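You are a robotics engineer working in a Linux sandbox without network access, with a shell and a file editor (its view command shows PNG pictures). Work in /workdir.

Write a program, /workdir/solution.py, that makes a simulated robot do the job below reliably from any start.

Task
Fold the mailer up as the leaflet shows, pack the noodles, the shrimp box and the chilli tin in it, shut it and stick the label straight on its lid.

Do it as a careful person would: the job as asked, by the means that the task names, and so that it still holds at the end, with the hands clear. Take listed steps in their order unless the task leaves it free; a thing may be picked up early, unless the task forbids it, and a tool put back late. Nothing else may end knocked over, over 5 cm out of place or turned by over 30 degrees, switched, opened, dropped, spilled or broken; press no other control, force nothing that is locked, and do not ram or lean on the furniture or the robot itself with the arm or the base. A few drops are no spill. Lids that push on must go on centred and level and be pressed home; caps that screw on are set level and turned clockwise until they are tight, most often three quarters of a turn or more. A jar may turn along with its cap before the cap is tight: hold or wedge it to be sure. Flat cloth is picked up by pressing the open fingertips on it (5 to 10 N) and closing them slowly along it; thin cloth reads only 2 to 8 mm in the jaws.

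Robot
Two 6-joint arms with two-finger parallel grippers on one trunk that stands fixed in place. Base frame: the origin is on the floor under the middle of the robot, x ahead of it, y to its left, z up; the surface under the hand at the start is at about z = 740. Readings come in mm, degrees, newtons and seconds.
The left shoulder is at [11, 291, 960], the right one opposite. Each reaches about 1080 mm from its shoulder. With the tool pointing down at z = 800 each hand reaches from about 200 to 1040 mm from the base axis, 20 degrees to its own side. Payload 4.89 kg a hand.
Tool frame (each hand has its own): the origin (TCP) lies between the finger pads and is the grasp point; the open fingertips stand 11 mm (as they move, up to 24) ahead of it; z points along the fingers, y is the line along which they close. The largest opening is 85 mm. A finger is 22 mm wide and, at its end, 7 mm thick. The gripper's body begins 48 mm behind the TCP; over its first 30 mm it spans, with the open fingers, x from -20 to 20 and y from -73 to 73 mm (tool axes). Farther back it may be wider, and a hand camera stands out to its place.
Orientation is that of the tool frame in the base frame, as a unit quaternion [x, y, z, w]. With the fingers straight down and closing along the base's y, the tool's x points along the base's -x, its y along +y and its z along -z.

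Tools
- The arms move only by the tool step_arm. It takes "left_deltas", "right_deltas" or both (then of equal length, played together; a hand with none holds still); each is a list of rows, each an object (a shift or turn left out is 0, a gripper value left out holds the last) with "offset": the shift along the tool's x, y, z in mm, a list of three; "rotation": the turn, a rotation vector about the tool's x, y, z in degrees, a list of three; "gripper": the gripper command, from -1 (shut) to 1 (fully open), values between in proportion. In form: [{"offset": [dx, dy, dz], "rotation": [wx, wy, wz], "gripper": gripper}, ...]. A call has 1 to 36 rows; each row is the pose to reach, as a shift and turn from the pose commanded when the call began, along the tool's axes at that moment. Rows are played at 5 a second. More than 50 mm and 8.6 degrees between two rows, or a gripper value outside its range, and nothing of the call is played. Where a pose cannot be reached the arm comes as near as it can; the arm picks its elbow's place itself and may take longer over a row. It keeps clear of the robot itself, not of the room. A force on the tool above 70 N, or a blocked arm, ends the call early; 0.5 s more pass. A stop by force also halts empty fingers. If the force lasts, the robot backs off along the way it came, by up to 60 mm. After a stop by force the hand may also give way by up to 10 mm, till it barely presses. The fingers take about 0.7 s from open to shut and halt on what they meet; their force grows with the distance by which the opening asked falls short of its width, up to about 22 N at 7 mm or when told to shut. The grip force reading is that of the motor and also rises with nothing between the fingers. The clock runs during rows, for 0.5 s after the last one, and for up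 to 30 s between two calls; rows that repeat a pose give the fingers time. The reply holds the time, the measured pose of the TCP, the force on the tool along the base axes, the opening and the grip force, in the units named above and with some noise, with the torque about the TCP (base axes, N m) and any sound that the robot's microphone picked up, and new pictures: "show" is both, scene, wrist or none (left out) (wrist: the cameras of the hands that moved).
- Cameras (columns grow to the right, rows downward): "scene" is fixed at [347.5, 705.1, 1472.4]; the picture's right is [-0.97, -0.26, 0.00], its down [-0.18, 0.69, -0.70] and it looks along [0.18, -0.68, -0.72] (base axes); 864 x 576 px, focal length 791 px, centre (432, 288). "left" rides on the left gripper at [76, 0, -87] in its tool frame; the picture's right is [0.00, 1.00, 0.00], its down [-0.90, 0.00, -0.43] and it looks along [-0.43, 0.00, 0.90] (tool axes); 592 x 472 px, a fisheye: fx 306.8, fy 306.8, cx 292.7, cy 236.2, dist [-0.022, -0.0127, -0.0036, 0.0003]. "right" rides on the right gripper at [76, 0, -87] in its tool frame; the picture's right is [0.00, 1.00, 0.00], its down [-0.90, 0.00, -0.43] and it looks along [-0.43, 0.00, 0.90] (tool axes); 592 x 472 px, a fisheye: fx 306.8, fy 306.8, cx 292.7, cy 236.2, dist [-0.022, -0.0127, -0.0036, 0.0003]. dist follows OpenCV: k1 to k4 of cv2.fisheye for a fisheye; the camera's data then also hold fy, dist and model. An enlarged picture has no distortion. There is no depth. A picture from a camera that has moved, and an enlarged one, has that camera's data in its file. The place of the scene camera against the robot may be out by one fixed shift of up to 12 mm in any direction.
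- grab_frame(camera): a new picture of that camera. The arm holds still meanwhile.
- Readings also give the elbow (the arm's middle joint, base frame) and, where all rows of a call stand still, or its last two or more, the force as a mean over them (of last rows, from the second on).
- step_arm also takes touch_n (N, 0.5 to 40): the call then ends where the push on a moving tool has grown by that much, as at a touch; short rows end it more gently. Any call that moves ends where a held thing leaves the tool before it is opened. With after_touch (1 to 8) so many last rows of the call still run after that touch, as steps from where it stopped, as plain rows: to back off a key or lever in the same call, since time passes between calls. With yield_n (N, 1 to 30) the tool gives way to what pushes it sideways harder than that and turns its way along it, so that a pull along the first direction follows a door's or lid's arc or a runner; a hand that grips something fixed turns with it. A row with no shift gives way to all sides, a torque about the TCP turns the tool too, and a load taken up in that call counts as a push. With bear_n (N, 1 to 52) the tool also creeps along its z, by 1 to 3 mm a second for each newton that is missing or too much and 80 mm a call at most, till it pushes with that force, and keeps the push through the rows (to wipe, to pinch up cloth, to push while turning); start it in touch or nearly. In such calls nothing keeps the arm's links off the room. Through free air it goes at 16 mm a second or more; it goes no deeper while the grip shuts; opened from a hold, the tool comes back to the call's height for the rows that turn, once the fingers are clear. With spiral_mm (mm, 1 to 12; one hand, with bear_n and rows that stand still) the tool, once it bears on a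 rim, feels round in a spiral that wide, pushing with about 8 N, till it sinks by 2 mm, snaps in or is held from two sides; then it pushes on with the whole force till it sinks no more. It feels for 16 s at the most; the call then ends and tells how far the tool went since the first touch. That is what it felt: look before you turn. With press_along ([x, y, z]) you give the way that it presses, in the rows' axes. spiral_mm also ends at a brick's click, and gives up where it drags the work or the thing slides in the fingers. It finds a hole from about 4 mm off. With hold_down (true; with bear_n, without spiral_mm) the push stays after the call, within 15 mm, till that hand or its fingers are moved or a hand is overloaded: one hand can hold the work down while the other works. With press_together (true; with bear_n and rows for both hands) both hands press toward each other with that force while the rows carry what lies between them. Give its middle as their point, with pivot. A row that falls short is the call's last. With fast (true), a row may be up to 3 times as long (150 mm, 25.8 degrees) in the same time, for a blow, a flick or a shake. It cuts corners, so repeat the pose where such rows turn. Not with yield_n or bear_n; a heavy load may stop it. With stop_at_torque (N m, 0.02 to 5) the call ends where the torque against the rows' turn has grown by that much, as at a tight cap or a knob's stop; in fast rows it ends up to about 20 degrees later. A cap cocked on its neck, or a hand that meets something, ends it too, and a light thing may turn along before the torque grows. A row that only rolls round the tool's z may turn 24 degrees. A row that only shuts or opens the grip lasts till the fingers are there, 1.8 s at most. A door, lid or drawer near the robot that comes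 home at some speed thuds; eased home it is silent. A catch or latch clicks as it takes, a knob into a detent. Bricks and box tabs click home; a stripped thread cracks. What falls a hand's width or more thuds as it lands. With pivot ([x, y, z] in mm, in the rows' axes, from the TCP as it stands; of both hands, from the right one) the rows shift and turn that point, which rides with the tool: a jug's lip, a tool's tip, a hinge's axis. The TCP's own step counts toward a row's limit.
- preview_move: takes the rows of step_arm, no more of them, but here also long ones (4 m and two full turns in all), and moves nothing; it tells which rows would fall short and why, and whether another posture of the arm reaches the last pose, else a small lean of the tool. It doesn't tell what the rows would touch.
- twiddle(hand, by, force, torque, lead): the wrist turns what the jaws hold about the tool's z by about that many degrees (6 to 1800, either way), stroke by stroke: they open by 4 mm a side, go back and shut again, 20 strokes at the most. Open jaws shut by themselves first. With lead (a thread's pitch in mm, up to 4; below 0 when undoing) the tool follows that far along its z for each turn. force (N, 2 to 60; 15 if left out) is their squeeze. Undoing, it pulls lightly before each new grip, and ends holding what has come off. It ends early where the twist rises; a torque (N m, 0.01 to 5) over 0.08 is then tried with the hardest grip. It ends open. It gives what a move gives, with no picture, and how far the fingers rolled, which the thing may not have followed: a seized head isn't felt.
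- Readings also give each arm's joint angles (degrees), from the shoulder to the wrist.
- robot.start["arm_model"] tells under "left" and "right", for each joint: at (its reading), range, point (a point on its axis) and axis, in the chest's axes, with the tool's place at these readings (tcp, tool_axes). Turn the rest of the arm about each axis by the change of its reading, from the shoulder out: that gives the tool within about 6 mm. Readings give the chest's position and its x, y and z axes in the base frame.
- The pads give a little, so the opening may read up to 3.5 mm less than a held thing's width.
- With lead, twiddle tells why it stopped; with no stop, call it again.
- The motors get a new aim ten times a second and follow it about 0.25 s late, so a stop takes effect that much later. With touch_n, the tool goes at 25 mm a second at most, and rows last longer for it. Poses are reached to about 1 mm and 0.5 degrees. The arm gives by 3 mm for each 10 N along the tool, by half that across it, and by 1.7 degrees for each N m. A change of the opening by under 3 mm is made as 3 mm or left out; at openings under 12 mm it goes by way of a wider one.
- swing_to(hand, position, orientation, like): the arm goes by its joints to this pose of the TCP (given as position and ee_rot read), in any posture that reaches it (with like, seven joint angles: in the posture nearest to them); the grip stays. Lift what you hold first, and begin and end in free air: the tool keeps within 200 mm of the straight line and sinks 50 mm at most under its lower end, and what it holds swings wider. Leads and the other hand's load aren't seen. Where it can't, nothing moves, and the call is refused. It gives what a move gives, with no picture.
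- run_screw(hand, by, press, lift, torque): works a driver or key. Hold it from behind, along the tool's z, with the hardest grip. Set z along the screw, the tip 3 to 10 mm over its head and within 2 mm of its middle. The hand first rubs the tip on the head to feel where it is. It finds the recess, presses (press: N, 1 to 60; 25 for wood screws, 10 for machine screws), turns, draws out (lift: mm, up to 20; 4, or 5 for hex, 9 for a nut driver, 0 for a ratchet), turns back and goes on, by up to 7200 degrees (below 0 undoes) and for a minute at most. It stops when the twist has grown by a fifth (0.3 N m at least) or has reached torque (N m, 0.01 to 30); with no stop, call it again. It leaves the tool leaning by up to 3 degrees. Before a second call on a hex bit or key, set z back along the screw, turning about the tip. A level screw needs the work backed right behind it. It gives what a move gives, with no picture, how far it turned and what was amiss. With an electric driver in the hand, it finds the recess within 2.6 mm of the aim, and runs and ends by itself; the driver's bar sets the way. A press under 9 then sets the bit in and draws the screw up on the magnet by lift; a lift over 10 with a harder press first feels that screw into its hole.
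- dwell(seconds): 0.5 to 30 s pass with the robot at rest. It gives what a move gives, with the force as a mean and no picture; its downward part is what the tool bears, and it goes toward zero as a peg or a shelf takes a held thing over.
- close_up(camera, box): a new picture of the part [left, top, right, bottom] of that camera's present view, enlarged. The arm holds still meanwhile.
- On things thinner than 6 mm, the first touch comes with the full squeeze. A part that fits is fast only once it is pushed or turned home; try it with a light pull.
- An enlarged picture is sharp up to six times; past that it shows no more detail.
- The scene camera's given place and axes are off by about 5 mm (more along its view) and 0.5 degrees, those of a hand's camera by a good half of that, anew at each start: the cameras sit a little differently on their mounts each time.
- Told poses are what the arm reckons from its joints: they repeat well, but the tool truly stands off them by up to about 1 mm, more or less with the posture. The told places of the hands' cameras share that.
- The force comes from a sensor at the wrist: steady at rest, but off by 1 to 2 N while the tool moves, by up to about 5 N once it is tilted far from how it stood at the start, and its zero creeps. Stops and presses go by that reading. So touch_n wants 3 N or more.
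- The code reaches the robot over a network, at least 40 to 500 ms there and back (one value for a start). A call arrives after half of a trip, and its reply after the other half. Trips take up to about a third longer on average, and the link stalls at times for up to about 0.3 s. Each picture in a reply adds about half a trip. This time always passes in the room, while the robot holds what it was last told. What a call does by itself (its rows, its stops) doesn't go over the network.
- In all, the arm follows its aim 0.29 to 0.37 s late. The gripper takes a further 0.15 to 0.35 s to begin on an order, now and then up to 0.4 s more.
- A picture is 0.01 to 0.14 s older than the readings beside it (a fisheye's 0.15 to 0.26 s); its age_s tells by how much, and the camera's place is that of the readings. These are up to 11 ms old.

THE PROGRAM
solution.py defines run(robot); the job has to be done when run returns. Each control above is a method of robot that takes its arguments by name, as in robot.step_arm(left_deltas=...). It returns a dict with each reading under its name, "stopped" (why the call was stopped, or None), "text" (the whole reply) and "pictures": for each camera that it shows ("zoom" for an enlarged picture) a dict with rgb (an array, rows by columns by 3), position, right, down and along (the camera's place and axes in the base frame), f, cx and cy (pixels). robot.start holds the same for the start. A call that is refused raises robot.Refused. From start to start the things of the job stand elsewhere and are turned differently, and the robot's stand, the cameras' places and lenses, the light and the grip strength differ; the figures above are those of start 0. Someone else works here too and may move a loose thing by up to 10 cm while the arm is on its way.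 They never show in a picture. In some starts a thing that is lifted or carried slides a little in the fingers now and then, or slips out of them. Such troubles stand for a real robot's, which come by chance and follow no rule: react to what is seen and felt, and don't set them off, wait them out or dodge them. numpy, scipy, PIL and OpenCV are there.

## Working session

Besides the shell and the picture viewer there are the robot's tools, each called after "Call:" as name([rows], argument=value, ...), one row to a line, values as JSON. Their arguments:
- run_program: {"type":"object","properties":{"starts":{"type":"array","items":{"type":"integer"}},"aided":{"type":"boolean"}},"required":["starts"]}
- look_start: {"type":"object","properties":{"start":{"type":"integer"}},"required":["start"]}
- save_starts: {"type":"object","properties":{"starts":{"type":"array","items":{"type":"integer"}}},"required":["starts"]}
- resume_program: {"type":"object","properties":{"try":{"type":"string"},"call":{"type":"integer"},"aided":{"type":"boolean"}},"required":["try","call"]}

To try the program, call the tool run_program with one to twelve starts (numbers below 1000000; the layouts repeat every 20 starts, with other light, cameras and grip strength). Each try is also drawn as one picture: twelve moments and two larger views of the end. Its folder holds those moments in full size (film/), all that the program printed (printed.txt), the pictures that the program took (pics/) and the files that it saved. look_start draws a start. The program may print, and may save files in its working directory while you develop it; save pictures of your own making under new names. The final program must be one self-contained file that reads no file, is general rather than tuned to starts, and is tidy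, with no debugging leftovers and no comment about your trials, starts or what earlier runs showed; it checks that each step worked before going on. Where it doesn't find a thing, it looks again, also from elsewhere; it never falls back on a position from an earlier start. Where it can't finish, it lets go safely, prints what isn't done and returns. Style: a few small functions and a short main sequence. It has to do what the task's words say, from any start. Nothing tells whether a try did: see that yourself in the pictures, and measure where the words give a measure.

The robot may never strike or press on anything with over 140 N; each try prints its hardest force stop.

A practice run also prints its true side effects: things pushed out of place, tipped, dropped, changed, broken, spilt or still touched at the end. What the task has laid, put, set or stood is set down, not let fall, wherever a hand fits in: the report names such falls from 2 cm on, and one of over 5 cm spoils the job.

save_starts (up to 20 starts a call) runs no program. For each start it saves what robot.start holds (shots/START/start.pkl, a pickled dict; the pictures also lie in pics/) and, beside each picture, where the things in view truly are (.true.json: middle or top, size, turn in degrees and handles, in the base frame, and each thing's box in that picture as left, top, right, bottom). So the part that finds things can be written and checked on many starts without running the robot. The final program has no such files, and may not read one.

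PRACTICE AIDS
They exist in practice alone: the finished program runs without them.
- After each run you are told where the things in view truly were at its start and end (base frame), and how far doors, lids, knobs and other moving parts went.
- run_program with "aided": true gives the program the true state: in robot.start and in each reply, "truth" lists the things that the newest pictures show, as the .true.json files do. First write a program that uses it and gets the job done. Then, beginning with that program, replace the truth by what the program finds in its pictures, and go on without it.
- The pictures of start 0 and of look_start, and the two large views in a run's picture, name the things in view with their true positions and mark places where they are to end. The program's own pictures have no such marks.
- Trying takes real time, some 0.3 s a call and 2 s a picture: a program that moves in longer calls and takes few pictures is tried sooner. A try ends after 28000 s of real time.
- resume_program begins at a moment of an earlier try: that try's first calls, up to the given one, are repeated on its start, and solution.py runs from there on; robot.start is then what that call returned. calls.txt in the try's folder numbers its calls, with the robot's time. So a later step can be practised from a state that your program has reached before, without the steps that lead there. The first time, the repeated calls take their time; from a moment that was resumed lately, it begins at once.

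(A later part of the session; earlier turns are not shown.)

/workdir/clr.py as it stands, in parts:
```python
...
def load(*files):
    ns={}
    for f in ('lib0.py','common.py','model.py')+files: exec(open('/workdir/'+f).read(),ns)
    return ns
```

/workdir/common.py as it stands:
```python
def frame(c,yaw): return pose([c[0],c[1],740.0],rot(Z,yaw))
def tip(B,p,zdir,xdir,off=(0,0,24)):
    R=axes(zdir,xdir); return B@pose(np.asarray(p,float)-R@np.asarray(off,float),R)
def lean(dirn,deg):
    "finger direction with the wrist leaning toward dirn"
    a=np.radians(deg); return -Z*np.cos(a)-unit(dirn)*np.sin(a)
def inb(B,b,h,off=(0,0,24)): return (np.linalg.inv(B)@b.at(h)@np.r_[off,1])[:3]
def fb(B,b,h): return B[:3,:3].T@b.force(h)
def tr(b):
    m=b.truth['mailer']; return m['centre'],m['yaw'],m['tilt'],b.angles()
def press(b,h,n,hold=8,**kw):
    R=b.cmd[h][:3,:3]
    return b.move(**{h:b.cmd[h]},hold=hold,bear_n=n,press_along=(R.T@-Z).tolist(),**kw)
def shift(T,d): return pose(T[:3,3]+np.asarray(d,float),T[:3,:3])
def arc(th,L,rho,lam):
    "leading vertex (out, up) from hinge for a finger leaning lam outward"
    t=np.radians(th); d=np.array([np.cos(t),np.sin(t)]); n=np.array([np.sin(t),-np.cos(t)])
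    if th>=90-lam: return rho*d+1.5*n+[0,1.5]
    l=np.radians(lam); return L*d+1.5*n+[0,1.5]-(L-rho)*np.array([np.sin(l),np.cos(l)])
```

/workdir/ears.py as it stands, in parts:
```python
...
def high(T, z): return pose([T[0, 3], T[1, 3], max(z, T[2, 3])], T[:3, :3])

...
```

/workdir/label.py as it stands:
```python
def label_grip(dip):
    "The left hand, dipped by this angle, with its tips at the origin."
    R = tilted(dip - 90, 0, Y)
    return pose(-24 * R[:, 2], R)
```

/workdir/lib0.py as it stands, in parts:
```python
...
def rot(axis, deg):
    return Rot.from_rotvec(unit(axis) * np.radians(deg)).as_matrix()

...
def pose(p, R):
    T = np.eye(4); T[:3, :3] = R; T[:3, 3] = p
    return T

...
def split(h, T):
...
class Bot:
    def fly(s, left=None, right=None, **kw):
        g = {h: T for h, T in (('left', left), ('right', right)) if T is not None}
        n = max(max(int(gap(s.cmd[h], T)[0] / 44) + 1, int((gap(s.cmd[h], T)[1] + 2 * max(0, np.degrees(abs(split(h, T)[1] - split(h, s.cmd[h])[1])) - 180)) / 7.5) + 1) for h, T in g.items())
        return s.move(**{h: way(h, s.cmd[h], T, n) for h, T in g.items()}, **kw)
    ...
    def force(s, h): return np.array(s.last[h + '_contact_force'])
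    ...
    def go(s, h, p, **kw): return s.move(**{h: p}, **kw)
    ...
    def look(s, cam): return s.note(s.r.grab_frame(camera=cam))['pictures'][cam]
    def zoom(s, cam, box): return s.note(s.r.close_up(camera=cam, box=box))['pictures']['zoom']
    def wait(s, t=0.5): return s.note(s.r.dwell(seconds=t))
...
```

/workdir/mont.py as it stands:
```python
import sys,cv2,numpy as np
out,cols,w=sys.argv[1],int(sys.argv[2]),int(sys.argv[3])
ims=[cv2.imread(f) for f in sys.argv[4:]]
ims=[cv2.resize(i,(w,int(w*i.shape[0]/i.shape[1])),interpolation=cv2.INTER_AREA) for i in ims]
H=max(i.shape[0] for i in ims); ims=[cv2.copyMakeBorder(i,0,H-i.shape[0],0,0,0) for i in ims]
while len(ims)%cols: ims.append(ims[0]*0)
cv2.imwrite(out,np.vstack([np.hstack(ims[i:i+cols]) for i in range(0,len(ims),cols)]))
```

```bash
cd /workdir && cat model.py ears.py side.py lid.py label.py exp.py
```

```text
# name: (parent, hinge point, outward direction, outline in the flat blank)
def mirror(pts): return list(pts) + [(u, -v) for u, v in reversed(pts)]
PANELS = {
    'base': (None, (0, 0), (1, 0), mirror([(-61.3, 98.2), (61.3, 98.2)])),
    'front wall': ('base', (-61.3, 0), (-1, 0), mirror([(-61.3, 95), (-134.5, 95), (-134.5, 11), (-127, 8), (-124, 3)])),
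    'back wall': ('base', (61.3, 0), (1, 0), mirror([(61.3, 95), (134.5, 95)])),
    'lid': ('back wall', (134.5, 0), (1, 0), mirror([(134.5, 87), (254.5, 87)])),
    'tuck flap': ('lid', (254.5, 0), (1, 0), mirror([(254.5, 83), (300, 83), (312, 79), (319, 70), (321.5, 60)])),
}
EAR = [(65, 95), (64.5, 150), (67.5, 153), (117, 153), (130, 128), (132.5, 95)]
for side, s in (('left', 1), ('right', -1)):
    for name, parent, v, outline in (
            ('front ear', 'front wall', 95, [(-a, b) for a, b in EAR]),
            ('back ear', 'back wall', 95, EAR),
            ('lid wing', 'lid', 87, [(139, 87), (140.5, 100), (147, 115), (158, 127), (173, 140), (190, 152), (226, 152), (249, 87)]),
            ('outer wall', 'base', 98.2, [(-63, 98.2), (-63, 171.3), (63, 171.3), (63, 98.2)]),
            ('wall top', side + ' outer wall', 171.3, [(-59.5, 171.3), (-59.5, 178.3), (59.5, 178.3), (59.5, 171.3)]),
            ('inner wall', side + ' wall top', 178.3, [(-59, 178.3), (-55.5, 250), (55.5, 250), (59, 178.3)])):
        PANELS[side + ' ' + name] = (parent, (0, s * v), (0, s), [(a, s * b) for a, b in outline])

def placed(name, angles):
    "Carries a point of the flat blank (z = 0 in mid card) to the box frame."
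    parent, at, out, _ = PANELS[name]
    if parent is None: return pose([0, 0, 1.5], np.eye(3))
    R = rot(np.cross([*out, 0], Z), angles.get(name, 0)); p = np.array([*at, 0.0])
    return placed(parent, angles) @ pose(p - R @ p, R)

def apply(T, pts): return np.asarray(pts, float) @ T[:3, :3].T + T[:3, 3]

def against(name, angles, spot, R, edge=None, clear=0.0):
    """Pose in the box frame of a shut hand, turned as R, whose tip lies behind a panel at a spot.
    Where the fingers point away from the panel, they reach round the given point of its edge."""
    P = placed(name, angles); n = P[:3, 2]; f = R[:, 2]
    p = apply(P, [*spot, -1.5])
    if edge is not None and f @ n < 0:
        E = apply(P, [*edge, -1.5]); along = unit(np.cross(n, p - E))
        inward = unit(f - (f @ along) * along)
        p, n = E + np.linalg.norm(p - E) * inward, np.cross(inward, along)
    x, y, z = np.abs(n @ R)
    reach = max(11 * x + 6.5 * y, 7 * x + 12.5 * y - 7 * z)
    return pose(p - (reach + clear) * n - 24 * f, R)

def leaning(toward, deg, camera):
    return axes(lean(toward, deg), camera)

def true_box(b, cams=('scene',)):
    b.truth = {}
    for c in cams: b.look(c)
    m = b.truth['mailer']; yaw = m['yaw'] + 90; c = np.array(m['centre'][:2])
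    A = [(0, 0)]; W = [c]
    for n, t in b.truth.items():
        if n[7:] in PANELS and 'pivot' in t and (PANELS[n[7:]][0] == 'base' or n.endswith('top') and abs(b.truth.get(n.replace('wall top', 'outer wall'), {'now': 9})['now']) < 2):
            A.append(PANELS[n[7:]][1]); W.append(t['pivot'][:2])
    A = np.array(A, float); W = np.array(W)
    if len(A) > 2:
        a = (A - A.mean(0)) @ [1, 1j]; w = (W - W.mean(0)) @ [1, 1j]
        yaw = np.degrees(np.angle((w * a.conj()).sum())); c = W.mean(0) - rot(Z, yaw)[:2, :2] @ A.mean(0)
    print('box', c, round(yaw, 1), 'tilt', m['tilt'], b.angles())
    return frame(c, yaw)

def hold(b, h, B, spot, R, opening, force=20):
    off = (0, 0, np.interp(opening, [0, 20, 40, 60, 85], [24, 24, 23, 19, 11]))
    at = lambda w: B @ pose(np.array([*spot, w]) - R @ off, R)
    b.fly(**{h: at(110)}, grip=opening)
    b.go(h, at(20)); b.go(h, at(0), touch_n=4, step=3)
    press(b, h, force, hold_down=True)

def rise(b, h, d=100): b.go(h, shift(b.cmd[h], (0, 0, d)))

def reach_of(opening): return np.interp(opening, [0, 20, 40, 60, 85], [24, 24, 23, 19, 11])

def pinch_front(b, h, B, v, angle, tilt=0):
    "Takes the front wall from above."
    s = 1 if h == 'left' else -1
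    P = placed('front wall', {'front wall': angle}); down = P[:3, 0]
    R = axes(rot(P[:3, 2], s * tilt) @ down, s * Y)
    G = B @ pose(apply(P, [-134.5 + 32, v, 0]) - 24 * R[:, 2], R)
    b.fly(**{h: shift(G, -70 * G[:3, 2])}, grip=36)
    b.go(h, G, step=25)
    b.go(h, G, grip=0, hold=3)
    print('pinch', b.last[h + '_grip_width'], b.force(h))
    return G

def let_go(b, h, opening=30, d=70):
    b.go(h, b.cmd[h], grip=opening, hold=2)
    b.go(h, shift(b.cmd[h], -d * b.cmd[h][:3, 2]))

def turned(B, at, axis, deg):
    R = rot(axis, deg); p = np.array(at, float)
    return B @ pose(p - R @ p, R) @ np.linalg.inv(B)

def mix(R0, R1, s): return blend(pose([0, 0, 0], R0), pose([0, 0, 0], R1), np.clip(s, 0, 1))[:3, :3]
def tilted(du, dv, camera=-X):
    "A hand whose wrist leans by these angles toward u and v."
    return axes([-np.tan(np.radians(du)), -np.tan(np.radians(dv)), -1], camera)

def side_name(s): return 'left' if s > 0 else 'right'

def ear_pose(s, e, walls, t, clear=0.0):
    name = f"{side_name(s)} {'back' if e > 0 else 'front'} ear"
    if e > 0: R = tilted(np.interp(t, [0, 20, 70, 150], [12, 8, -20, -20]), s * np.interp(t, [0, 55, 100, 130], [52, 52, 20, 8]))
    else: R = tilted(np.interp(t, [0, 90, 160], [-14, 0, 12]), s * np.interp(t, [0, 90, 130], [15, 15, 5]))
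    h = 26; walls = {**walls, 'back wall': walls['back wall'] - np.interp(t, [90, 160], [0, 6])}
    return name, against(name, {**walls, name: t}, (e * (61.3 + h), s * (95 + 42)), R, clear=clear)

def front_grip(h, v, angle, tilt=25):
    s = 1 if h == 'left' else -1
    P = placed('front wall', {'front wall': angle})
    R = axes(rot(P[:3, 2], -s * tilt) @ P[:3, 0], s * Y)
    return pose(apply(P, [-134.5 + 27, v, 0]) - 24 * R[:, 2], R)

def pinch(b, h, G, opening=36):
    b.fly(**{h: shift(G, -70 * G[:3, 2])}, grip=opening)
    b.go(h, G, step=25)
    b.go(h, G, grip=0, hold=3)
    print('pinch', b.last[h + '_grip_width'], b.force(h))

def fold_ear(b, B, s, e, walls, a0, top=168):
    h = side_name(s); at = lambda t, c=0: B @ ear_pose(s, e, walls, t, c)[1]
    S = at(min(a0, 0), 8)
    b.fly(**{h: shift(S, -90 * S[:3, 2] + 30 * Z)}, grip=0)
    b.go(h, [shift(S, -60 * S[:3, 2]), S], step=30)
    b.go(h, [at(t) for t in np.linspace(min(a0, 0), top, 19)], hold=2)
    b.go(h, [at(t, (top - t) / 10) for t in np.arange(top - 15, 104, -15)])
    rise(b, h, 90)

def high(T, z): return pose([T[0, 3], T[1, 3], max(z, T[2, 3])], T[:3, :3])

def over(b, h, T, z=1070, **kw):
    b.go(h, high(b.cmd[h], z)); b.fly(**{h: high(T, z)}, **kw); b.go(h, T)
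def side_angles(s, a, phi):
    n = side_name(s)
    return {n + ' outer wall': a, n + ' wall top': phi / 2, n + ' inner wall': phi / 2}

def tipped(deg): return turned(np.eye(4), (61.3, 0, 0), Y, deg)

def side_pose(s, a, tilt=0, clear=0.0):
    "The shut hand under the side panel while the box is tipped back by tilt."
    T = tipped(tilt); R = tilted(0, s * np.interp(a, [60, 90], [42, 30]))
    u = np.interp(a, [15, 80], [-36, -10]); w = np.interp(a, [0, 60], [220, 226])
    return T @ against(side_name(s) + ' inner wall', side_angles(s, a, 0), (u, s * w), T[:3, :3].T @ R, (u, s * 251), clear)

def roll_pose(s, a, phi, clear=0.0):
    "The open hand, its inner finger behind the inner wall."
    R = tilted(np.interp(phi, [30, 135], [0, -30]), s * np.interp(a + phi, [40, 90, 150], [25, 20, 0]))
    P = placed(side_name(s) + ' inner wall', side_angles(s, a, phi)); n = P[:3, 2]
    p = apply(P, [np.interp(phi, [30, 135], [-5, 5]), s * (178.3 + 52), -1.5 - clear])
    corners = np.array([[x, -s * y, 11] for x in (-11, 11) for y in (42.5, 49.5)]) @ R.T
    return pose(p - corners[np.argmax(corners @ n)] * [0, 1, 1] - 11 * R[0, 2] * X, R)

def nudge_lid(b, B, s):
    h = side_name(s); R = tilted(10, s * 50)
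    at = lambda t, v=138: B @ against(h + ' lid wing', {'back wall': t}, (205, s * v), R)
    under = lambda *a: B @ side_pose(s, *a)
    out = shift(under(28, 0, 12), -75 * under(28)[:3, 2])
    b.go(h, [under(a) for a in (90, 75, 60, 45)] + [under(28, 0, 12), out, at(58, 250), at(58)])
    b.go(h, [at(t) for t in np.linspace(66, 93, 6)] + [at(85), at(77), at(77, 250), out, under(28, 0, 12)])
    b.go(h, [under(a) for a in np.linspace(35, 80, 7)])

def raise_side(b, B, s, grip):
    h, g = side_name(s), side_name(-s)
    at = lambda *a: B @ side_pose(s, *a)
    S = at(0, 30, 5); A = shift(S, -45 * S[:3, 2])
    b.fly(**{h: shift(A, 60 * Z)}, grip=0)
    b.go(g, [B @ tipped(t) @ grip for t in range(0, 31, 5)])
    b.go(h, [A, S], step=25)
    k = np.linspace(0, 1, 9)[1:]
    b.move(**{g: [shift(B @ tipped(30 * (1 - x)) @ grip, -x * Z) for x in k], h: [at(21 * x, 30 * (1 - x)) for x in k]})
    b.go(h, [at(a) for a in np.linspace(21, 80, 10)])

def roll_side(b, B, s):
    h, g = side_name(s), side_name(-s)
    at = lambda *a: B @ roll_pose(s, *a)
    b.go(h, at(90, 45), step=15); b.go(h, at(90, 45), grip=85, hold=1); show(b, B, 'opened')
    R = tilted(-30, 0); C = B @ pose(np.array([22, s * 94.7, 28]) - 24 * R[:, 2], R)
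    b.go(h, [at(90, p) for p in range(60, 136, 15)] + [C]); show(b, B, 'rolled')
    b.go(g, shift(B @ front_grip(g, -s * 45, 92, 30), -Z))
    for i in range(3):
        b.go(h, C, grip=22, hold=2); show(b, B, 'loose')
        press(b, h, 18, hold=6); show(b, B, 'bear')
        r = b.go(h, b.cmd[h], grip=0, hold=2); show(b, B, 'shut')
        if 'click' in r['text']: break
        r = press(b, h, 45, hold=10); show(b, B, 'press')
        if 'click' in r['text']: break
    else: raise RuntimeError('no click')
    b.go(h, shift(b.at(h), Z), grip=40, hold=2); rise(b, h, 80); show(b, B, 'up')

def show(b, B, t, cams=('scene',)):
    snd = [l for l in b.last['text'].split('\n') if 'heard' in l]; b.truth = {}
    for c in cams: b.look(c)
    sh = lambda k: ''.join(w[0] for w in k.split()[:-1]).upper() + k.split()[-1]
    print(t, *snd, 'L', inb(B, b, 'left'), fb(B, b, 'left'), 'R', inb(B, b, 'right'), fb(B, b, 'right'), ' '.join(f'{sh(k)}={v}' for k, v in b.angles().items() if 'wall' in k and abs(v) > 5))
def steady(b, B, s, force=25):
    "Presses the box down by the top of a side wall."
    h = side_name(s); R = tilted(0, s * 25, s * Y)
    at = lambda z, v=103: B @ pose(np.array([-18, s * v, z]) - 19 * R[:, 2], R)
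    b.fly(**{h: at(125, 135)}, grip=60)
    b.go(h, at(85)); b.go(h, at(68), touch_n=4, step=3)
    press(b, h, force, hold_down=True)

def wing_pose(s, w, lid=0, clear=0.0, spot=(48, 50)):
    R = tilted(0, s * 60, s * Y)
    P = placed(side_name(s) + ' lid wing', {'back wall': 90, 'lid': lid, side_name(s) + ' lid wing': w})
    p = apply(P, [134.5 + spot[0], s * (87 + spot[1]), -1.5 - clear])
    front = np.interp(w, [0, 45, 90, 100], [42.5, 39, 36.5, 30])
    return pose(p + front * X + 11 * R[:, 0] - 19 * R[:, 2], R)

def fold_wing(b, B, s):
    h = side_name(s); at = lambda *a, **k: B @ wing_pose(s, *a, **k)
    S = at(0, 0, 8)
    b.fly(**{h: shift(S, -70 * S[:3, 2])}, grip=60); b.go(h, S); show2(b, B, 'behind')
    for ws in ((10, 20, 30), (40, 50, 60), (70, 80, 90)):
        b.go(h, [at(w, np.interp(w, [0, 20, 50, 90], [0, 7, 7, 2]), spot=(np.interp(w, [40, 90], [48, 55]), np.interp(w, [40, 90], [50, 42]))) for w in ws]); show2(b, B, ws[-1])
    R = tilted(0, s * 60, s * Y)
    G = lambda v, u=58.5: B @ pose(np.array([u, s * v, 128]) - 19 * R[:, 2], R)
    b.go(h, [G(80, 50), G(68, 55), G(58)], step=15); show2(b, B, 'in')
    b.go(h, G(58), grip=0, hold=3); show2(b, B, 'pinched'); print(b.last[h + '_grip_width'])
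    b.go(h, G(58), grip=70, hold=1)
    b.go(h, [G(75, 50), G(110, 45), shift(G(170, 45), 40 * Z)], step=30); show2(b, B, 'free')

def show2(b, B, t, cams=('scene',)):
    snd = [l for l in b.last['text'].split('\n') if 'heard' in l]; b.truth = {}
    for c in cams: b.look(c)
    m = b.truth.get('mailer', {})
    print(t, *snd, 'L', fb(B, b, 'left'), 'R', fb(B, b, 'right'), {k: v for k, v in b.angles('lid', 'flap', 'front wall', 'back wall').items()}, m.get('centre'), m.get('yaw'), m.get('tilt'))

CUP = 60

def finger_on(R, p, n, front=True):
    "Pose in which the tip of the hand's front or rear finger touches a plane, of normal n, at p."
    k = np.sign(R[0, 1]) * (-1 if front else 1)
    corners = np.array([[x * a, k * y, w] for x, y, w in ((11, -3.25, 0), (11, 3.25, 0), (7, 9.25, -6)) for a in (-1, 1)]) @ R.T
    return pose(p - (corners @ n).min() * n - R @ [0, k * (CUP / 2 + 3.25), reach_of(CUP)], R)

def flap_pose(s, alpha, phi, lean, d, clear=0.0):
    P = placed('tuck flap', {'back wall': 90, 'lid': 90 - alpha, 'tuck flap': phi})
    return finger_on(tilted(-lean, 4 * s, s * Y), apply(P, [254.5 + d, s * 25, -1.5 - clear]), -P[:3, 2])

def lid_pose(s, alpha, a, lean, clear=0.0):
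    P = placed('lid', {'back wall': 90, 'lid': 90 - alpha})
    return finger_on(tilted(-lean, 4 * s, s * Y), apply(P, [134.5 + a, s * 25, -1.5 - clear]), -P[:3, 2], front=False)

def flap_grip(s, alpha, phi):
    P = placed('tuck flap', {'back wall': 90, 'lid': 90 - alpha, 'tuck flap': phi})
    R = axes(-rot(P[:3, 2], s * 15) @ P[:3, 0], s * Y)
    return pose(apply(P, [254.5 + 38, s * 10, 0]) - 24 * R[:, 2], R)

def crease_flap(b, B, s):
    h = side_name(s); at = lambda *a: B @ flap_grip(s, *a)
    G = at(90, 0)
    over(b, h, shift(G, -50 * G[:3, 2]), z=1060, grip=50)
    b.go(h, G, step=25); b.go(h, G, grip=0, hold=3); show2(b, B, 'flap pinched')
    for ph in ((7, 14, 21, 28), (35, 42, 49, 56), (63, 70, 77, 82)):
        b.go(h, [at(90 + min(p / 3, 20), p) for p in ph]); show2(b, B, ph[-1])
    b.go(h, [at(100, 65), at(92, 55)])
    let_go(b, h, 40, 60); show2(b, B, 'creased')

TUCK = ((92, 48, 3, 52), (88, 64, 8, 52), (82, 80, 15, 51), (74, 95, 24, 49), (65, 107, 30, 47), (55, 114, 31, 45), (45, 118, 28, 43), (36, 119, 24, 42), (29, 116, 20, 41), (23, 110, 18, 40))
def shut(b, B, s):
    h = side_name(s); at = lambda *a, **k: B @ flap_pose(s, *a, **k)
    S = at(92, 38, 0, 52, 15)
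    over(b, h, S, z=1040, grip=CUP); show2(b, B, 'behind')
    for path in (TUCK[:3], TUCK[3:6], TUCK[6:8], TUCK[8:9], TUCK[9:]):
        b.go(h, [at(*p) for p in path], step=8); show2(b, B, path[-1])
    L = lambda *a: B @ lid_pose(s, *a)
    for path in (((19, 78, 21),), ((12, 90, 21),), ((6, 100, 21), (2, 104, 21))):
        b.go(h, [L(*p) for p in path], step=8); show2(b, B, path[-1])
    press(b, h, 12); show2(b, B, 'pressed')
    rise(b, h, 90); b.wait(2); show2(b, B, 'free', ('scene', h))
def label_grip(dip):
    "The left hand, dipped by this angle, with its tips at the origin."
    R = tilted(dip - 90, 0, Y)
    return pose(-24 * R[:, 2], R)
def lab(b,t,pic=True):
    b.truth={}; tq=np.array(b.last['left_torque']); snd=[x for x in b.last['text'].split('\n') if 'heard' in x]; b.look('left'); l=b.truth.get('label'); f=b.truth.get('label feeder')
    print(t,*snd,b.last['left_grip_width'],rot(Z,-33)@(b.force('left')-F0[0]),np.round(rot(Z,-33)@tq*100),l and (l['centre'],l['yaw'],l['tilt'],l['foot_top_z']),f and (f['centre'],f['tilt']))
    if l and f and abs(np.linalg.norm(np.subtract(l['centre'],f['centre'])[:2])-36.7)>8: raise RuntimeError('off')
F0=[0]
def run(robot):
    b=Bot(robot)
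    L=pose([519,289,815],rot(Z,-57+90))
    def at(r,dip,v=0):
        G=label_grip(dip); return L@shift(G,np.array([-15.3,v,0])-r*G[:3,2])
    def take(v):
        b.fly(left=shift(at(60,30,v),(0,0,10)),grip=30)
        b.go('left',[at(30,30,v),at(11,30,v)],step=15,hold=2); F0[0]=b.force('left')
        b.go('left',at(11,30,v),grip=0,hold=3); lab(b,f'pinched {v}')
    def pull(name,d,n=9):
        T=b.cmd['left']; b.go('left',shift(T,L[:3,:3]@d),step=1.0,touch_n=n); lab(b,name); b.wait(2); lab(b,'  later'); b.go('left',T,step=3)
    def drop(v):
        b.go('left',at(11,30,v),grip=30,hold=2); lab(b,'opened'); b.go('left',at(50,30,v)); lab(b,'away')
    b.go('left',high(b.cmd['left'],950))
    take(35); pull('up',[0,0,14]); pull('side',[0,10,0]); pull('in',[0,-10,0])
    b.go('left',[at(11,x,35) for x in np.linspace(30,90,10)]); pull('up90',[4,-4,12]); b.go('left',[at(11,x,35) for x in np.linspace(90,30,10)]); drop(35)
    take(15); pull('up',[0,0,14]); drop(15)
    take(0); pull('down',[0,0,-14],25); pull('push',[10,0,0],8)
    T=b.cmd['left']
    for ax,nm in ((Z,'yaw'),(X,'roll')):
        for a in (4,8):
            b.go('left',turned(L,(-25,0,5),ax,a)@T); lab(b,f'{nm} {a}')
        b.go('left',T)
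    drop(0)
```

```bash
cd /workdir && cat runs/044_start0/printed.txt | head -40; cat runs/044_start0/calls.txt | head -40; ls runs/044_start0/pics | head -30; python3 -c "
import json
d=json.load(open('shots/0/pics/000_scene.true.json'))
for t in d['things']:
    if 'label' in t['name']: print(t)
"; ls shots/0/pics
```

```text
pinched 35 0.4 [-3.1  2.8  3.4] [-25.   6. -26.] ([520.0, 290.0, 823.0], -57.0, 0, [814.0, 831.0]) ([550.0, 310.0, 777.0], 0)
up 0.4 [-2.6  1.5 -1.7] [-13.  28. -33.] ([520.0, 290.0, 823.0], -57.0, 0, [814.0, 832.0]) ([550.0, 310.0, 777.0], 0)
  later 0.4 [-2.3  1.7 -1.3] [-16.  26. -33.] ([520.0, 290.0, 823.0], -57.0, 0, [814.0, 832.0]) ([550.0, 310.0, 777.0], 0)
side 0.4 [-1.7  1.7  0.7] [-24.  27. -45.] ([520.0, 290.0, 823.0], -57.0, 0, [814.0, 831.0]) ([550.0, 310.0, 777.0], 0)
  later 0.4 [-5.1 -0.5  2.6] [-30.  24. -37.] ([520.0, 290.0, 823.0], -57.0, 0, [814.0, 831.0]) ([550.0, 310.0, 777.0], 0)
in 0.4 [-0.8  2.9  2. ] [-24.  18. -35.] ([520.0, 290.0, 822.0], -57.0, 0, [814.0, 831.0]) ([550.0, 310.0, 777.0], 0)
  later 0.4 [-4.   3.6  2.9] [-23.  22. -39.] ([520.0, 290.0, 823.0], -57.0, 0, [814.0, 831.0]) ([550.0, 310.0, 777.0], 0)
up90 0.4 [ 1.  -1.1 -2.1] [-2. -7.  1.] ([532.0, 289.0, 836.0], -56.0, 15, [815.0, 856.0]) ([550.0, 310.0, 777.0], 0)
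Traceback (most recent call last):
  File "solution.py", line 422, in run
    b.go('left',[at(11,x,35) for x in np.linspace(30,90,10)]); pull('up90',[4,-4,12]); b.go('left',[at(11,x,35) for x in np.linspace(90,30,10)]); drop(35)
                                                               ~~~~^^^^^^^^^^^^^^^^^^
  File "solution.py", line 417, in pull
    T=b.cmd['left']; b.go('left',shift(T,L[:3,:3]@d),step=1.0,touch_n=n); lab(b,name); b.wait(2); lab(b,'  later'); b.go('left',T,step=3)
                                                                          ~~~^^^^^^^^
  File "solution.py", line 405, in lab
    if l and f and abs(np.linalg.norm(np.subtract(l['centre'],f['centre'])[:2])-36.7)>8: raise RuntimeError('off')
                                                                                         ^^^^^^^^^^^^^^^^^^^^^^^^^
RuntimeError: off
1 1.0 s step_arm
2 4.2 s step_arm
3 6.5 s step_arm
4 8.8 s step_arm
5 9.1 s grab_frame
6 11.3 s step_arm
7 11.6 s grab_frame
8 14.5 s dwell
9 14.8 s grab_frame
10 16.1 s step_arm
11 17.9 s step_arm
12 18.2 s grab_frame
13 21.1 s dwell
14 21.4 s grab_frame
15 22.6 s step_arm
16 24.3 s step_arm
17 24.6 s grab_frame
18 27.4 s dwell
19 27.7 s grab_frame
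20 28.9 s step_arm
21 31.8 s step_arm
22 35.6 s step_arm
23 35.9 s grab_frame
000_left.json
000_left.png
000_right.json
000_right.png
000_scene.json
000_scene.png
006_left.json
006_left.png
008_left.json
008_left.png
011_left.json
011_left.png
015_left.json
015_left.png
017_left.json
017_left.png
021_left.json
021_left.png
023_left.json
023_left.png
028_left.json
028_left.png
{'name': 'label', 'centre': [519.0, 289.0, 815.0], 'size': [92.0, 92.0, 0.0], 'yaw': -57.0, 'tilt': 0, 'foot_top_z': [814.0, 816.0], 'box': [316, 392, 432, 491]}
000_left.json
000_left.png
000_left.true.json
000_right.json
000_right.png
000_right.true.json
000_scene.json
000_scene.png
000_scene.true.json
```

```bash
cd /workdir && cat runs/040_start0/printed.txt | head -30; cat runs/041_start0/printed.txt | head -30; cat runs/042_start0/printed.txt | head -30; cat runs/043_start0/printed.txt | head -30
```

```text
at 30.4 [-0.8  1.3  0.8] ([519.0, 289.0, 815.0], -57.0, 0, [814.0, 816.0], [92.0, 92.0, 0.0]) []
pinched 4.0 [-0.6  2.7 10.6] ([519.0, 289.0, 821.0], -57.0, 0, [814.0, 827.0], [92.0, 92.0, 0.0]) []
20 0.4 [-2.1  4.4 -2.6] ([519.0, 289.0, 825.0], -57.0, 0, [814.0, 836.0], [92.0, 92.0, 0.0]) []
45 1.6 [  2.    3.4 -12.5] ([523.0, 292.0, 835.0], -56.0, 6, [820.0, 850.0], [92.0, 92.0, 0.0]) []
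70 2.4 [  1.1   3.1 -12.7] ([527.0, 294.0, 845.0], -56.0, 14, [825.0, 866.0], [92.0, 92.0, 0.0]) []
95 2.8 [ -0.4   3.6 -11.3] ([520.0, 290.0, 853.0], -56.0, 19, [828.0, 879.0], [92.0, 92.0, 0.0]) []
  stopped: stopped in row 2 (left hand): the held thing left the tool; the commanded pose is now the 
130 0.0 [-0.8  1.6  1. ] ([495.0, 273.0, 815.0], -56.0, 0, [814.0, 816.0], [92.0, 92.0, 0.0]) []
at 24.4 [0. 0. 0.] ([519.0, 289.0, 815.0], -57.0, 0, [814.0, 816.0], [92.0, 92.0, 0.0]) ([549.0, 310.0, 777.0], 0)
pinched 2.4 [ 1.3 -1.2 10. ] ([519.0, 289.0, 819.0], -57.0, 0, [814.0, 824.0], [92.0, 92.0, 0.0]) ([549.0, 310.0, 777.0], 0)
2 2.4 [ 8.  -0.2  6.9] ([519.0, 289.0, 819.0], -57.0, 0, [814.0, 823.0], [92.0, 92.0, 0.0]) ([549.0, 310.0, 777.0], 0)
4 2.8 [13.7 -2.7  5.7] ([518.0, 289.0, 818.0], -57.0, 0, [814.0, 823.0], [92.0, 92.0, 0.0]) ([549.0, 310.0, 777.0], 0)
7 2.4 [16.  -2.7  4.3] ([517.0, 288.0, 818.0], -57.0, 1, [813.0, 823.0], [92.0, 92.0, 0.0]) ([549.0, 309.0, 779.0], 1)
10 2.4 [15.9 -1.7  3.5] ([517.0, 288.0, 817.0], -57.0, 2, [813.0, 822.0], [92.0, 92.0, 0.0]) ([548.0, 309.0, 779.0], 2)
15 2.4 [15.6 -0.5  2.2] ([515.0, 287.0, 816.0], -57.0, 3, [812.0, 821.0], [92.0, 92.0, 0.0]) ([547.0, 308.0, 780.0], 3)
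25 1.6 [10.6 -0.3  0.1] ([509.0, 280.0, 817.0], -60.0, 0, [814.0, 820.0], [92.0, 92.0, 0.0]) ([541.0, 299.0, 777.0], 0)
45 0.8 [10.3 -1.7 -1.4] ([495.0, 269.0, 817.0], -61.0, 0, [814.0, 821.0], [92.0, 92.0, 0.0]) ([527.0, 287.0, 777.0], 0)
  stopped: stopped in row 6 (left hand): the held thing left the tool; the commanded pose is now the 
80 0.0 [ 0.6 -0.6 -0.4] ([487.0, 264.0, 815.0], -61.0, 0, [814.0, 816.0], [92.0, 92.0, 0.0]) ([519.0, 282.0, 777.0], 0)
110 0.0 [ 1.2 -0.7 -0.4] ([487.0, 264.0, 815.0], -61.0, 0, [814.0, 816.0], [92.0, 92.0, 0.0]) ([519.0, 282.0, 777.0], 0)
at 30.4 [0. 0. 0.] ([519.0, 289.0, 815.0], -57.0, 0, [814.0, 816.0]) ([549.0, 310.0, 777.0], 0)
pinched 0.8 [5.7 0.3 6.2] ([519.0, 289.0, 822.0], -57.0, 0, [814.0, 830.0]) ([549.0, 310.0, 777.0], 0)
60 1.2 [ 7.6 -2.1  7.7] ([519.0, 289.0, 827.0], -57.0, 0, [814.0, 841.0]) ([549.0, 310.0, 777.0], 0)
90 1.6 [13.2 -3.1  4.1] ([518.0, 289.0, 830.0], -57.0, 0, [814.0, 846.0]) ([549.0, 310.0, 777.0], 0)
2 0.8 [13.3 -3.4 -3. ] ([518.0, 289.0, 830.0], -57.0, 0, [814.0, 846.0]) ([549.0, 310.0, 777.0], 0)
5 0.4 [ 6.  -1.5 -5.1] ([518.0, 289.0, 830.0], -57.0, 0, [814.0, 846.0]) ([549.0, 310.0, 777.0], 0)
10 0.4 [-5.2 -2.6 -7.3] ([518.0, 289.0, 830.0], -57.0, 0, [814.0, 846.0]) ([549.0, 310.0, 777.0], 0)
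20 2.4 [-7.6 -2.7 -7.8] ([520.0, 290.0, 832.0], -57.0, 1, [816.0, 848.0]) ([550.0, 310.0, 779.0], 1)
25 0.4 [-4.6 -2.1 -9.7] ([518.0, 289.0, 815.0], -57.0, 0, [814.0, 816.0]) ([549.0, 310.0, 777.0], 0)
  stopped: stopped in row 1 (left hand): the held thing left the tool; the commanded pose is now the 
30 0.0 [-0.5 -2.2 -1.9] ([518.0, 289.0, 815.0], -57.0, 0, [814.0, 816.0]) ([549.0, 310.0, 777.0], 0)
45 0.0 [-0.4 -1.9 -2.2] ([518.0, 289.0, 815.0], -57.0, 0, [814.0, 816.0]) ([549.0, 310.0, 777.0], 0)
52 0.0 [-0.1 -1.8 -2.3] ([518.0, 289.0, 815.0], -57.0, 0, [814.0, 816.0]) ([549.0, 310.0, 777.0], 0)
70 0.0 [-0.1 -1.8 -1.8] ([518.0, 289.0, 815.0], -57.0, 0, [814.0, 816.0]) ([549.0, 310.0, 777.0], 0)
80 0.0 [-0.2 -2.1 -2.2] ([518.0, 289.0, 815.0], -57.0, 0, [814.0, 816.0]) ([549.0, 310.0, 777.0], 0)
100 0.0 [ 0.1 -2.2 -2.4] ([518.0, 289.0, 815.0], -57.0, 0, [814.0, 816.0]) ([549.0, 310.0, 777.0], 0)
at 30.4 [0. 0. 0.] ([519.0, 289.0, 815.0], -57.0, 0, [814.0, 816.0]) ([549.0, 310.0, 777.0], 0)
pinched 0.4 [0.9 0.3 0.2] ([519.0, 289.0, 823.0], -57.0, 0, [814.0, 831.0]) ([549.0, 310.0, 777.0], 0)
60 0.4 [ 2.7 -0.6 -4.5] ([519.0, 289.0, 828.0], -57.0, 0, [814.0, 842.0]) ([549.0, 310.0, 777.0], 0)
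90 0.4 [-0.6 -1.5 -5.3] ([519.0, 289.0, 830.0], -57.0, 0, [814.0, 846.0]) ([549.0, 310.0, 777.0], 0)
130 0.4 [-5.2 -2.3 -3.7] ([519.0, 289.0, 827.0], -57.0, 0, [814.0, 839.0]) ([549.0, 310.0, 777.0], 0)
1 0.4 [-9.8 -3.1 -4.5] ([519.0, 289.0, 827.0], -57.0, 0, [814.0, 839.0]) ([549.0, 310.0, 777.0], 0)
2 0.4 [-11.7  -2.4  -4. ] ([519.0, 289.0, 827.0], -57.0, 0, [814.0, 839.0]) ([549.0, 310.0, 777.0], 0)
4 0.8 [-15.3  -3.2  -2.2] ([520.0, 290.0, 829.0], -57.0, 1, [816.0, 841.0]) ([550.0, 310.0, 779.0], 1)
6 1.6 [-16.4  -2.1  -1.4] ([522.0, 291.0, 830.0], -57.0, 3, [817.0, 842.0]) ([551.0, 311.0, 780.0], 3)
9 2.8 [-17.4  -2.7   0.1] ([524.0, 293.0, 832.0], -57.0, 5, [819.0, 844.0]) ([552.0, 312.0, 782.0], 5)
15 4.8 [-18.4  -2.1   3.2] ([530.0, 297.0, 835.0], -57.0, 9, [822.0, 849.0]) ([555.0, 314.0, 786.0], 9)
30 8.4 [-16.4   0.4   9. ] ([547.0, 308.0, 844.0], -57.0, 21, [828.0, 861.0]) ([564.0, 320.0, 796.0], 21)
40 8.4 [-12.7  -1.    9.4] ([560.0, 317.0, 852.0], -57.0, 29, [830.0, 875.0]) ([572.0, 324.0, 802.0], 29)
65 5.6 [-4.2  0.3  6.2] ([594.0, 339.0, 862.0], -57.0, 49, [827.0, 896.0]) ([591.0, 337.0, 809.0], 49)
```

```bash
cd /workdir && cat > exp.py <<'EOF'
def lab(b,t,cams=('left',)):
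    b.truth={}; snd=[x for x in b.last['text'].split('\n') if 'heard' in x]; st=b.last.get('stopped')
    for c in cams: b.look(c)
    l=b.truth.get('label'); f=b.truth.get('label feeder')
    print(t,*snd,(st or '')[:50],b.last['left_grip_width'],rot(Z,-33)@(b.force('left')-F0[0]),b.at('left')[:3,3],l and (l['centre'],l['yaw'],l['tilt'],l['foot_top_z']),f and (f['centre'],f['tilt']))
F0=[0]
def run(robot):
    b=Bot(robot)
    L=pose([519,289,815],rot(Z,-57+90))
    def at(r,dip,v=0):
        G=label_grip(dip); return L@shift(G,np.array([-15.3,v,0])-r*G[:3,2])
    def take(v):
        b.fly(left=shift(at(60,30,v),(0,0,10)),grip=30)
        b.go('left',[at(30,30,v),at(11,30,v)],step=15,hold=2); F0[0]=b.force('left')
        b.go('left',at(11,30,v),grip=0,hold=3); lab(b,f'pinched {v}')
    b.go('left',high(b.cmd['left'],950))
    take(35)
    T=b.cmd['left']
    for d in (4,8,12,16,20,26,32,40,50):
        b.go('left',shift(T,L[:3,:3]@[d*.1,-d*.15,d]),step=2,hold=2); lab(b,d)
        if abs(b.force('left')[2]-F0[0][2])>10: break
    b.go('left',shift(b.cmd['left'],[0,0,70]),step=10,touch_n=9); b.wait(2); lab(b,'free',('left','scene'))
    b.zoom('scene',[260,330,500,490])
EOF
./mk.sh common.py model.py ears.py side.py lid.py label.py exp.py
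```

```text
(no output)
```

Call:
run_program(starts=[0], aided=true)

```text
start 0: the program ran to its end; ended at 39 s after 28 calls; force stops 0; side effects: kit label is still touched; picture: runs/045_start0/film.png
truly, at the start (base frame, mm): mailer middle [443.0, -2.0, 741.0], turned -93.0 degrees; noodles middle [568.0, -365.0, 758.0], turned -83.0 degrees; mailer inside top [447.0, -2.0, 743.0], turned -93.0 degrees; shrimp box middle [480.0, -368.0, 758.0], turned -88.0 degrees; chilli tin middle [393.0, -381.0, 758.0], turned -85.0 degrees; label middle [519.0, 289.0, 815.0], turned -57.0 degrees; mailer left lid wing middle [644.0, 101.0, 741.0], turned to 0.0 degrees (shut 90.0, open 0.0); mailer lid middle [637.0, -14.0, 741.0], turned to -0.0 degrees (shut 90.0, open 0.0); mailer tuck flap middle [730.0, -19.0, 741.0], turned to -0.0 degrees (shut 90.0, open 0.0); mailer left back ear middle [547.0, 115.0, 741.0], turned to 0.0 degrees (shut 90.0, open 0.0); mailer back wall middle [541.0, -8.0, 741.0], turned to -0.0 degrees (shut 90.0, open 0.0); mailer right lid wing middle [630.0, -128.0, 741.0], turned to 0.0 degrees (shut 90.0, open 0.0); goods board middle [480.0, -373.0, 745.0], turned -85.0 degrees; mailer right back ear middle [532.0, -130.0, 741.0], turned to 0.0 degrees (shut 90.0, open 0.0); mailer left outer wall middle [451.0, 133.0, 741.0], turned to 0.0 degrees (shut 90.0, open 0.0); mailer left wall top middle [453.0, 172.0, 741.0], turned to 0.0 degrees (shut 90.0, open 0.0)
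truly, at the end (base frame, mm): mailer middle [443.0, -2.0, 741.0], turned -93.0 degrees; noodles middle [568.0, -365.0, 758.0], turned -83.0 degrees; mailer inside top [447.0, -2.0, 743.0], turned -93.0 degrees; shrimp box middle [480.0, -368.0, 758.0], turned -88.0 degrees; chilli tin middle [393.0, -381.0, 758.0], turned -85.0 degrees; label middle [518.0, 282.0, 921.0], turned -61.0 degrees; label feeder middle [549.0, 309.0, 777.0], turned -56.0 degrees; mailer left inner wall middle [456.0, 212.0, 741.0], turned to 0.0 degrees (shut 90.0, open 0.0); mailer left wall top middle [453.0, 172.0, 741.0], turned to 0.0 degrees (shut 90.0, open 0.0); mailer left outer wall middle [451.0, 133.0, 741.0], turned to 0.0 degrees (shut 90.0, open 0.0); mailer left back ear middle [547.0, 115.0, 741.0], turned to 0.0 degrees (shut 90.0, open 0.0); mailer left front ear middle [354.0, 126.0, 741.0], turned to -0.0 degrees (shut 90.0, open 0.0); goods board middle [480.0, -373.0, 745.0], turned -85.0 degrees; mailer left lid wing middle [644.0, 101.0, 741.0], turned to 0.0 degrees (shut 90.0, open 0.0); mailer back wall middle [541.0, -8.0, 741.0], turned to -0.0 degrees (shut 90.0, open 0.0); mailer front wall middle [345.0, 4.0, 741.0], turned to 0.0 degrees (shut 90.0, open 0.0)
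truly, parts that move: mailer left lid wing turns from 90 (shut) to 0 (open) degrees: 0 at the start, 0 to 0 on the way, 0 at the end; mailer lid turns from 90 (shut) to 0 (open) degrees: -0 at the start, -0 to -0 on the way, -0 at the end; mailer tuck flap turns from 90 (shut) to 0 (open) degrees: -0 at the start, -0 to -0 on the way, -0 at the end; mailer left back ear turns from 90 (shut) to 0 (open) degrees: 0 at the start, 0 to 0 on the way, 0 at the end; mailer back wall turns from 90 (shut) to 0 (open) degrees: -0 at the start, -0 to -0 on the way, -0 at the end; mailer right lid wing turns from 90 (shut) to 0 (open) degrees: 0 at the start, 0 to 0 on the way, 0 at the end; mailer right back ear turns from 90 (shut) to 0 (open) degrees: 0 at the start, 0 to 0 on the way, 0 at the end; mailer left outer wall turns from 90 (shut) to 0 (open) degrees: 0 at the start, 0 to 0 on the way, 0 at the end
pinched 35  0.4 [-0.2  0.5 -0.2] [461.7 294.  832.9] ([520.0, 289.0, 823.0], -57.0, 0, [814.0, 831.0]) ([549.0, 310.0, 777.0], 0)
4  0.8 [-0.4  3.2 -9.4] [462.1 293.8 833.8] ([520.0, 289.0, 823.0], -57.0, 0, [814.0, 832.0]) ([549.0, 310.0, 777.0], 0)
8  0.4 [-0.1  0.3 -0.4] [463.4 293.  840.8] ([522.0, 289.0, 827.0], -57.0, 9, [815.0, 839.0]) ([549.0, 309.0, 777.0], 0)
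12  0.4 [ 0.1  0.4 -0.7] [463.3 292.7 844.7] ([521.0, 288.0, 829.0], -57.0, 13, [815.0, 843.0]) ([549.0, 309.0, 777.0], 0)
16  0.4 [ 0.5  0.9 -0.2] [464.3 292.1 848.7] ([522.0, 288.0, 831.0], -57.0, 16, [815.0, 847.0]) ([549.0, 309.0, 777.0], 0)
20  0.4 [ 0.5  0.2 -0.6] [464.5 292.2 852.6] ([522.0, 287.0, 833.0], -57.0, 20, [815.0, 851.0]) ([549.0, 309.0, 777.0], 0)
26  0.4 [ 0.4  0.6 -0.5] [465.9 291.5 858.4] ([522.0, 286.0, 836.0], -57.0, 25, [815.0, 857.0]) ([549.0, 309.0, 777.0], 0)
32  0.4 [ 0.2  0.6 -0.4] [467.1 290.8 864.8] ([522.0, 285.0, 839.0], -58.0, 31, [815.0, 863.0]) ([549.0, 309.0, 777.0], 0)
40  0.4 [-0.1  0.8 -0.2] [468.3 290.2 873. ] ([520.0, 283.0, 844.0], -59.0, 38, [815.0, 874.0]) ([549.0, 309.0, 777.0], 0)
50  0.4 [ 0.3  0.5 -0.1] [470.3 289.9 882.8] ([519.0, 282.0, 851.0], -61.0, 45, [816.0, 886.0]) ([549.0, 309.0, 777.0], 0)
free  0.4 [ 0.2  0.3 -0.6] [469.8 290.1 952.6] ([518.0, 282.0, 921.0], -61.0, 45, [886.0, 956.0]) ([549.0, 309.0, 777.0], 0)
```

```bash
cd /workdir && ls runs/045_start0/pics | tail -8; python3 mont.py tmp/m.png 3 600 $(ls runs/045_start0/pics/*.png | tail -3)
```

```text
028_left.json
028_left.png
032_left.json
032_left.png
033_scene.json
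033_scene.png
034_zoom.json
034_zoom.png
```

View /workdir/tmp/m.png

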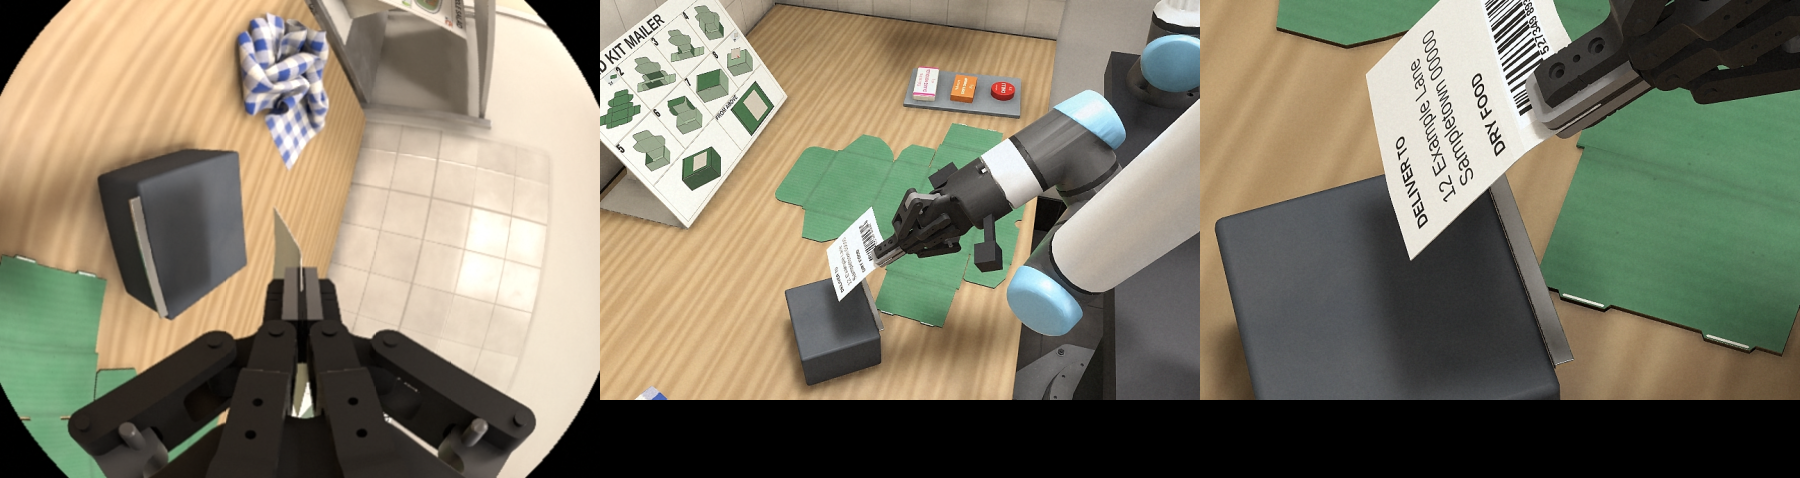

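```bash
cd /workdir && cat > exp.py <<'EOF'
def lab(b,t,cams=('left',)):
    b.truth={}; snd=[x for x in b.last['text'].split('\n') if 'heard' in x]; st=b.last.get('stopped')
    for c in cams: b.look(c)
    l=b.truth.get('label'); f=b.truth.get('mailer')
    print(t,*snd,(st or '')[:50],b.last['left_grip_width'],b.force('left')-F0[0],b.at('left')[:3,3],l and (l['centre'],l['yaw'],l['tilt'],l['foot_top_z']),f and (f['centre'],f['yaw']))
F0=[0]
def run(robot):
    b=Bot(robot)
    L=pose([519,289,815],rot(Z,-57+90))
    def at(L,r,dip,v=35,d=(0,0,0)):
        G=label_grip(dip); return L@shift(G,np.array([-15.3,v,0])-r*G[:3,2]+d)
    b.go('left',at(L,60,30,35,(0,0,10)),grip=30,hold=2)
    b.go('left',[at(L,30,30),at(L,11,30)],step=15,hold=2); F0[0]=b.force('left')
    b.go('left',at(L,11,30),grip=0,hold=3); lab(b,'pinched')
    b.go('left',at(L,11,30,35,(1,-2,14)),step=2); lab(b,'pulled')
    b.go('left',at(L,11,30,35,(1,-2,80)),step=15)
    B=frame((440,-17.3),-1); M=B@pose([0,-25,78],np.eye(3)); print('target',M[:3,3])
    up=lambda H: at(M,11,30,35,(61.3-np.sqrt(61.3**2-min(H,45)**2),0,H))
    b.fly(left=up(80)); b.wait(1); F0[0]=b.force('left'); lab(b,'over',('left','scene'))
    for H in (50,42,30,15,5,1):
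        b.go('left',up(H),step=5,hold=1); lab(b,H)
    b.go('left',[at(M,11,d,35,(0,0,1)) for d in np.linspace(30,75,7)],hold=1); lab(b,'steep',('left','scene'))
    b.go('left',b.cmd['left'],grip=14,hold=3); lab(b,'open',('left','scene'))
    for r in (20,35,60):
        b.go('left',at(M,r,75,35,(0,0,1)),step=5,hold=1); lab(b,('back',r))
    b.go('left',shift(b.cmd['left'],(-30,60,60))); b.wait(2); lab(b,'away',('left','scene'))
    b.zoom('scene',[380,190,620,350])
EOF
./mk.sh common.py model.py ears.py side.py lid.py label.py exp.py
```

```text
(no output)
```

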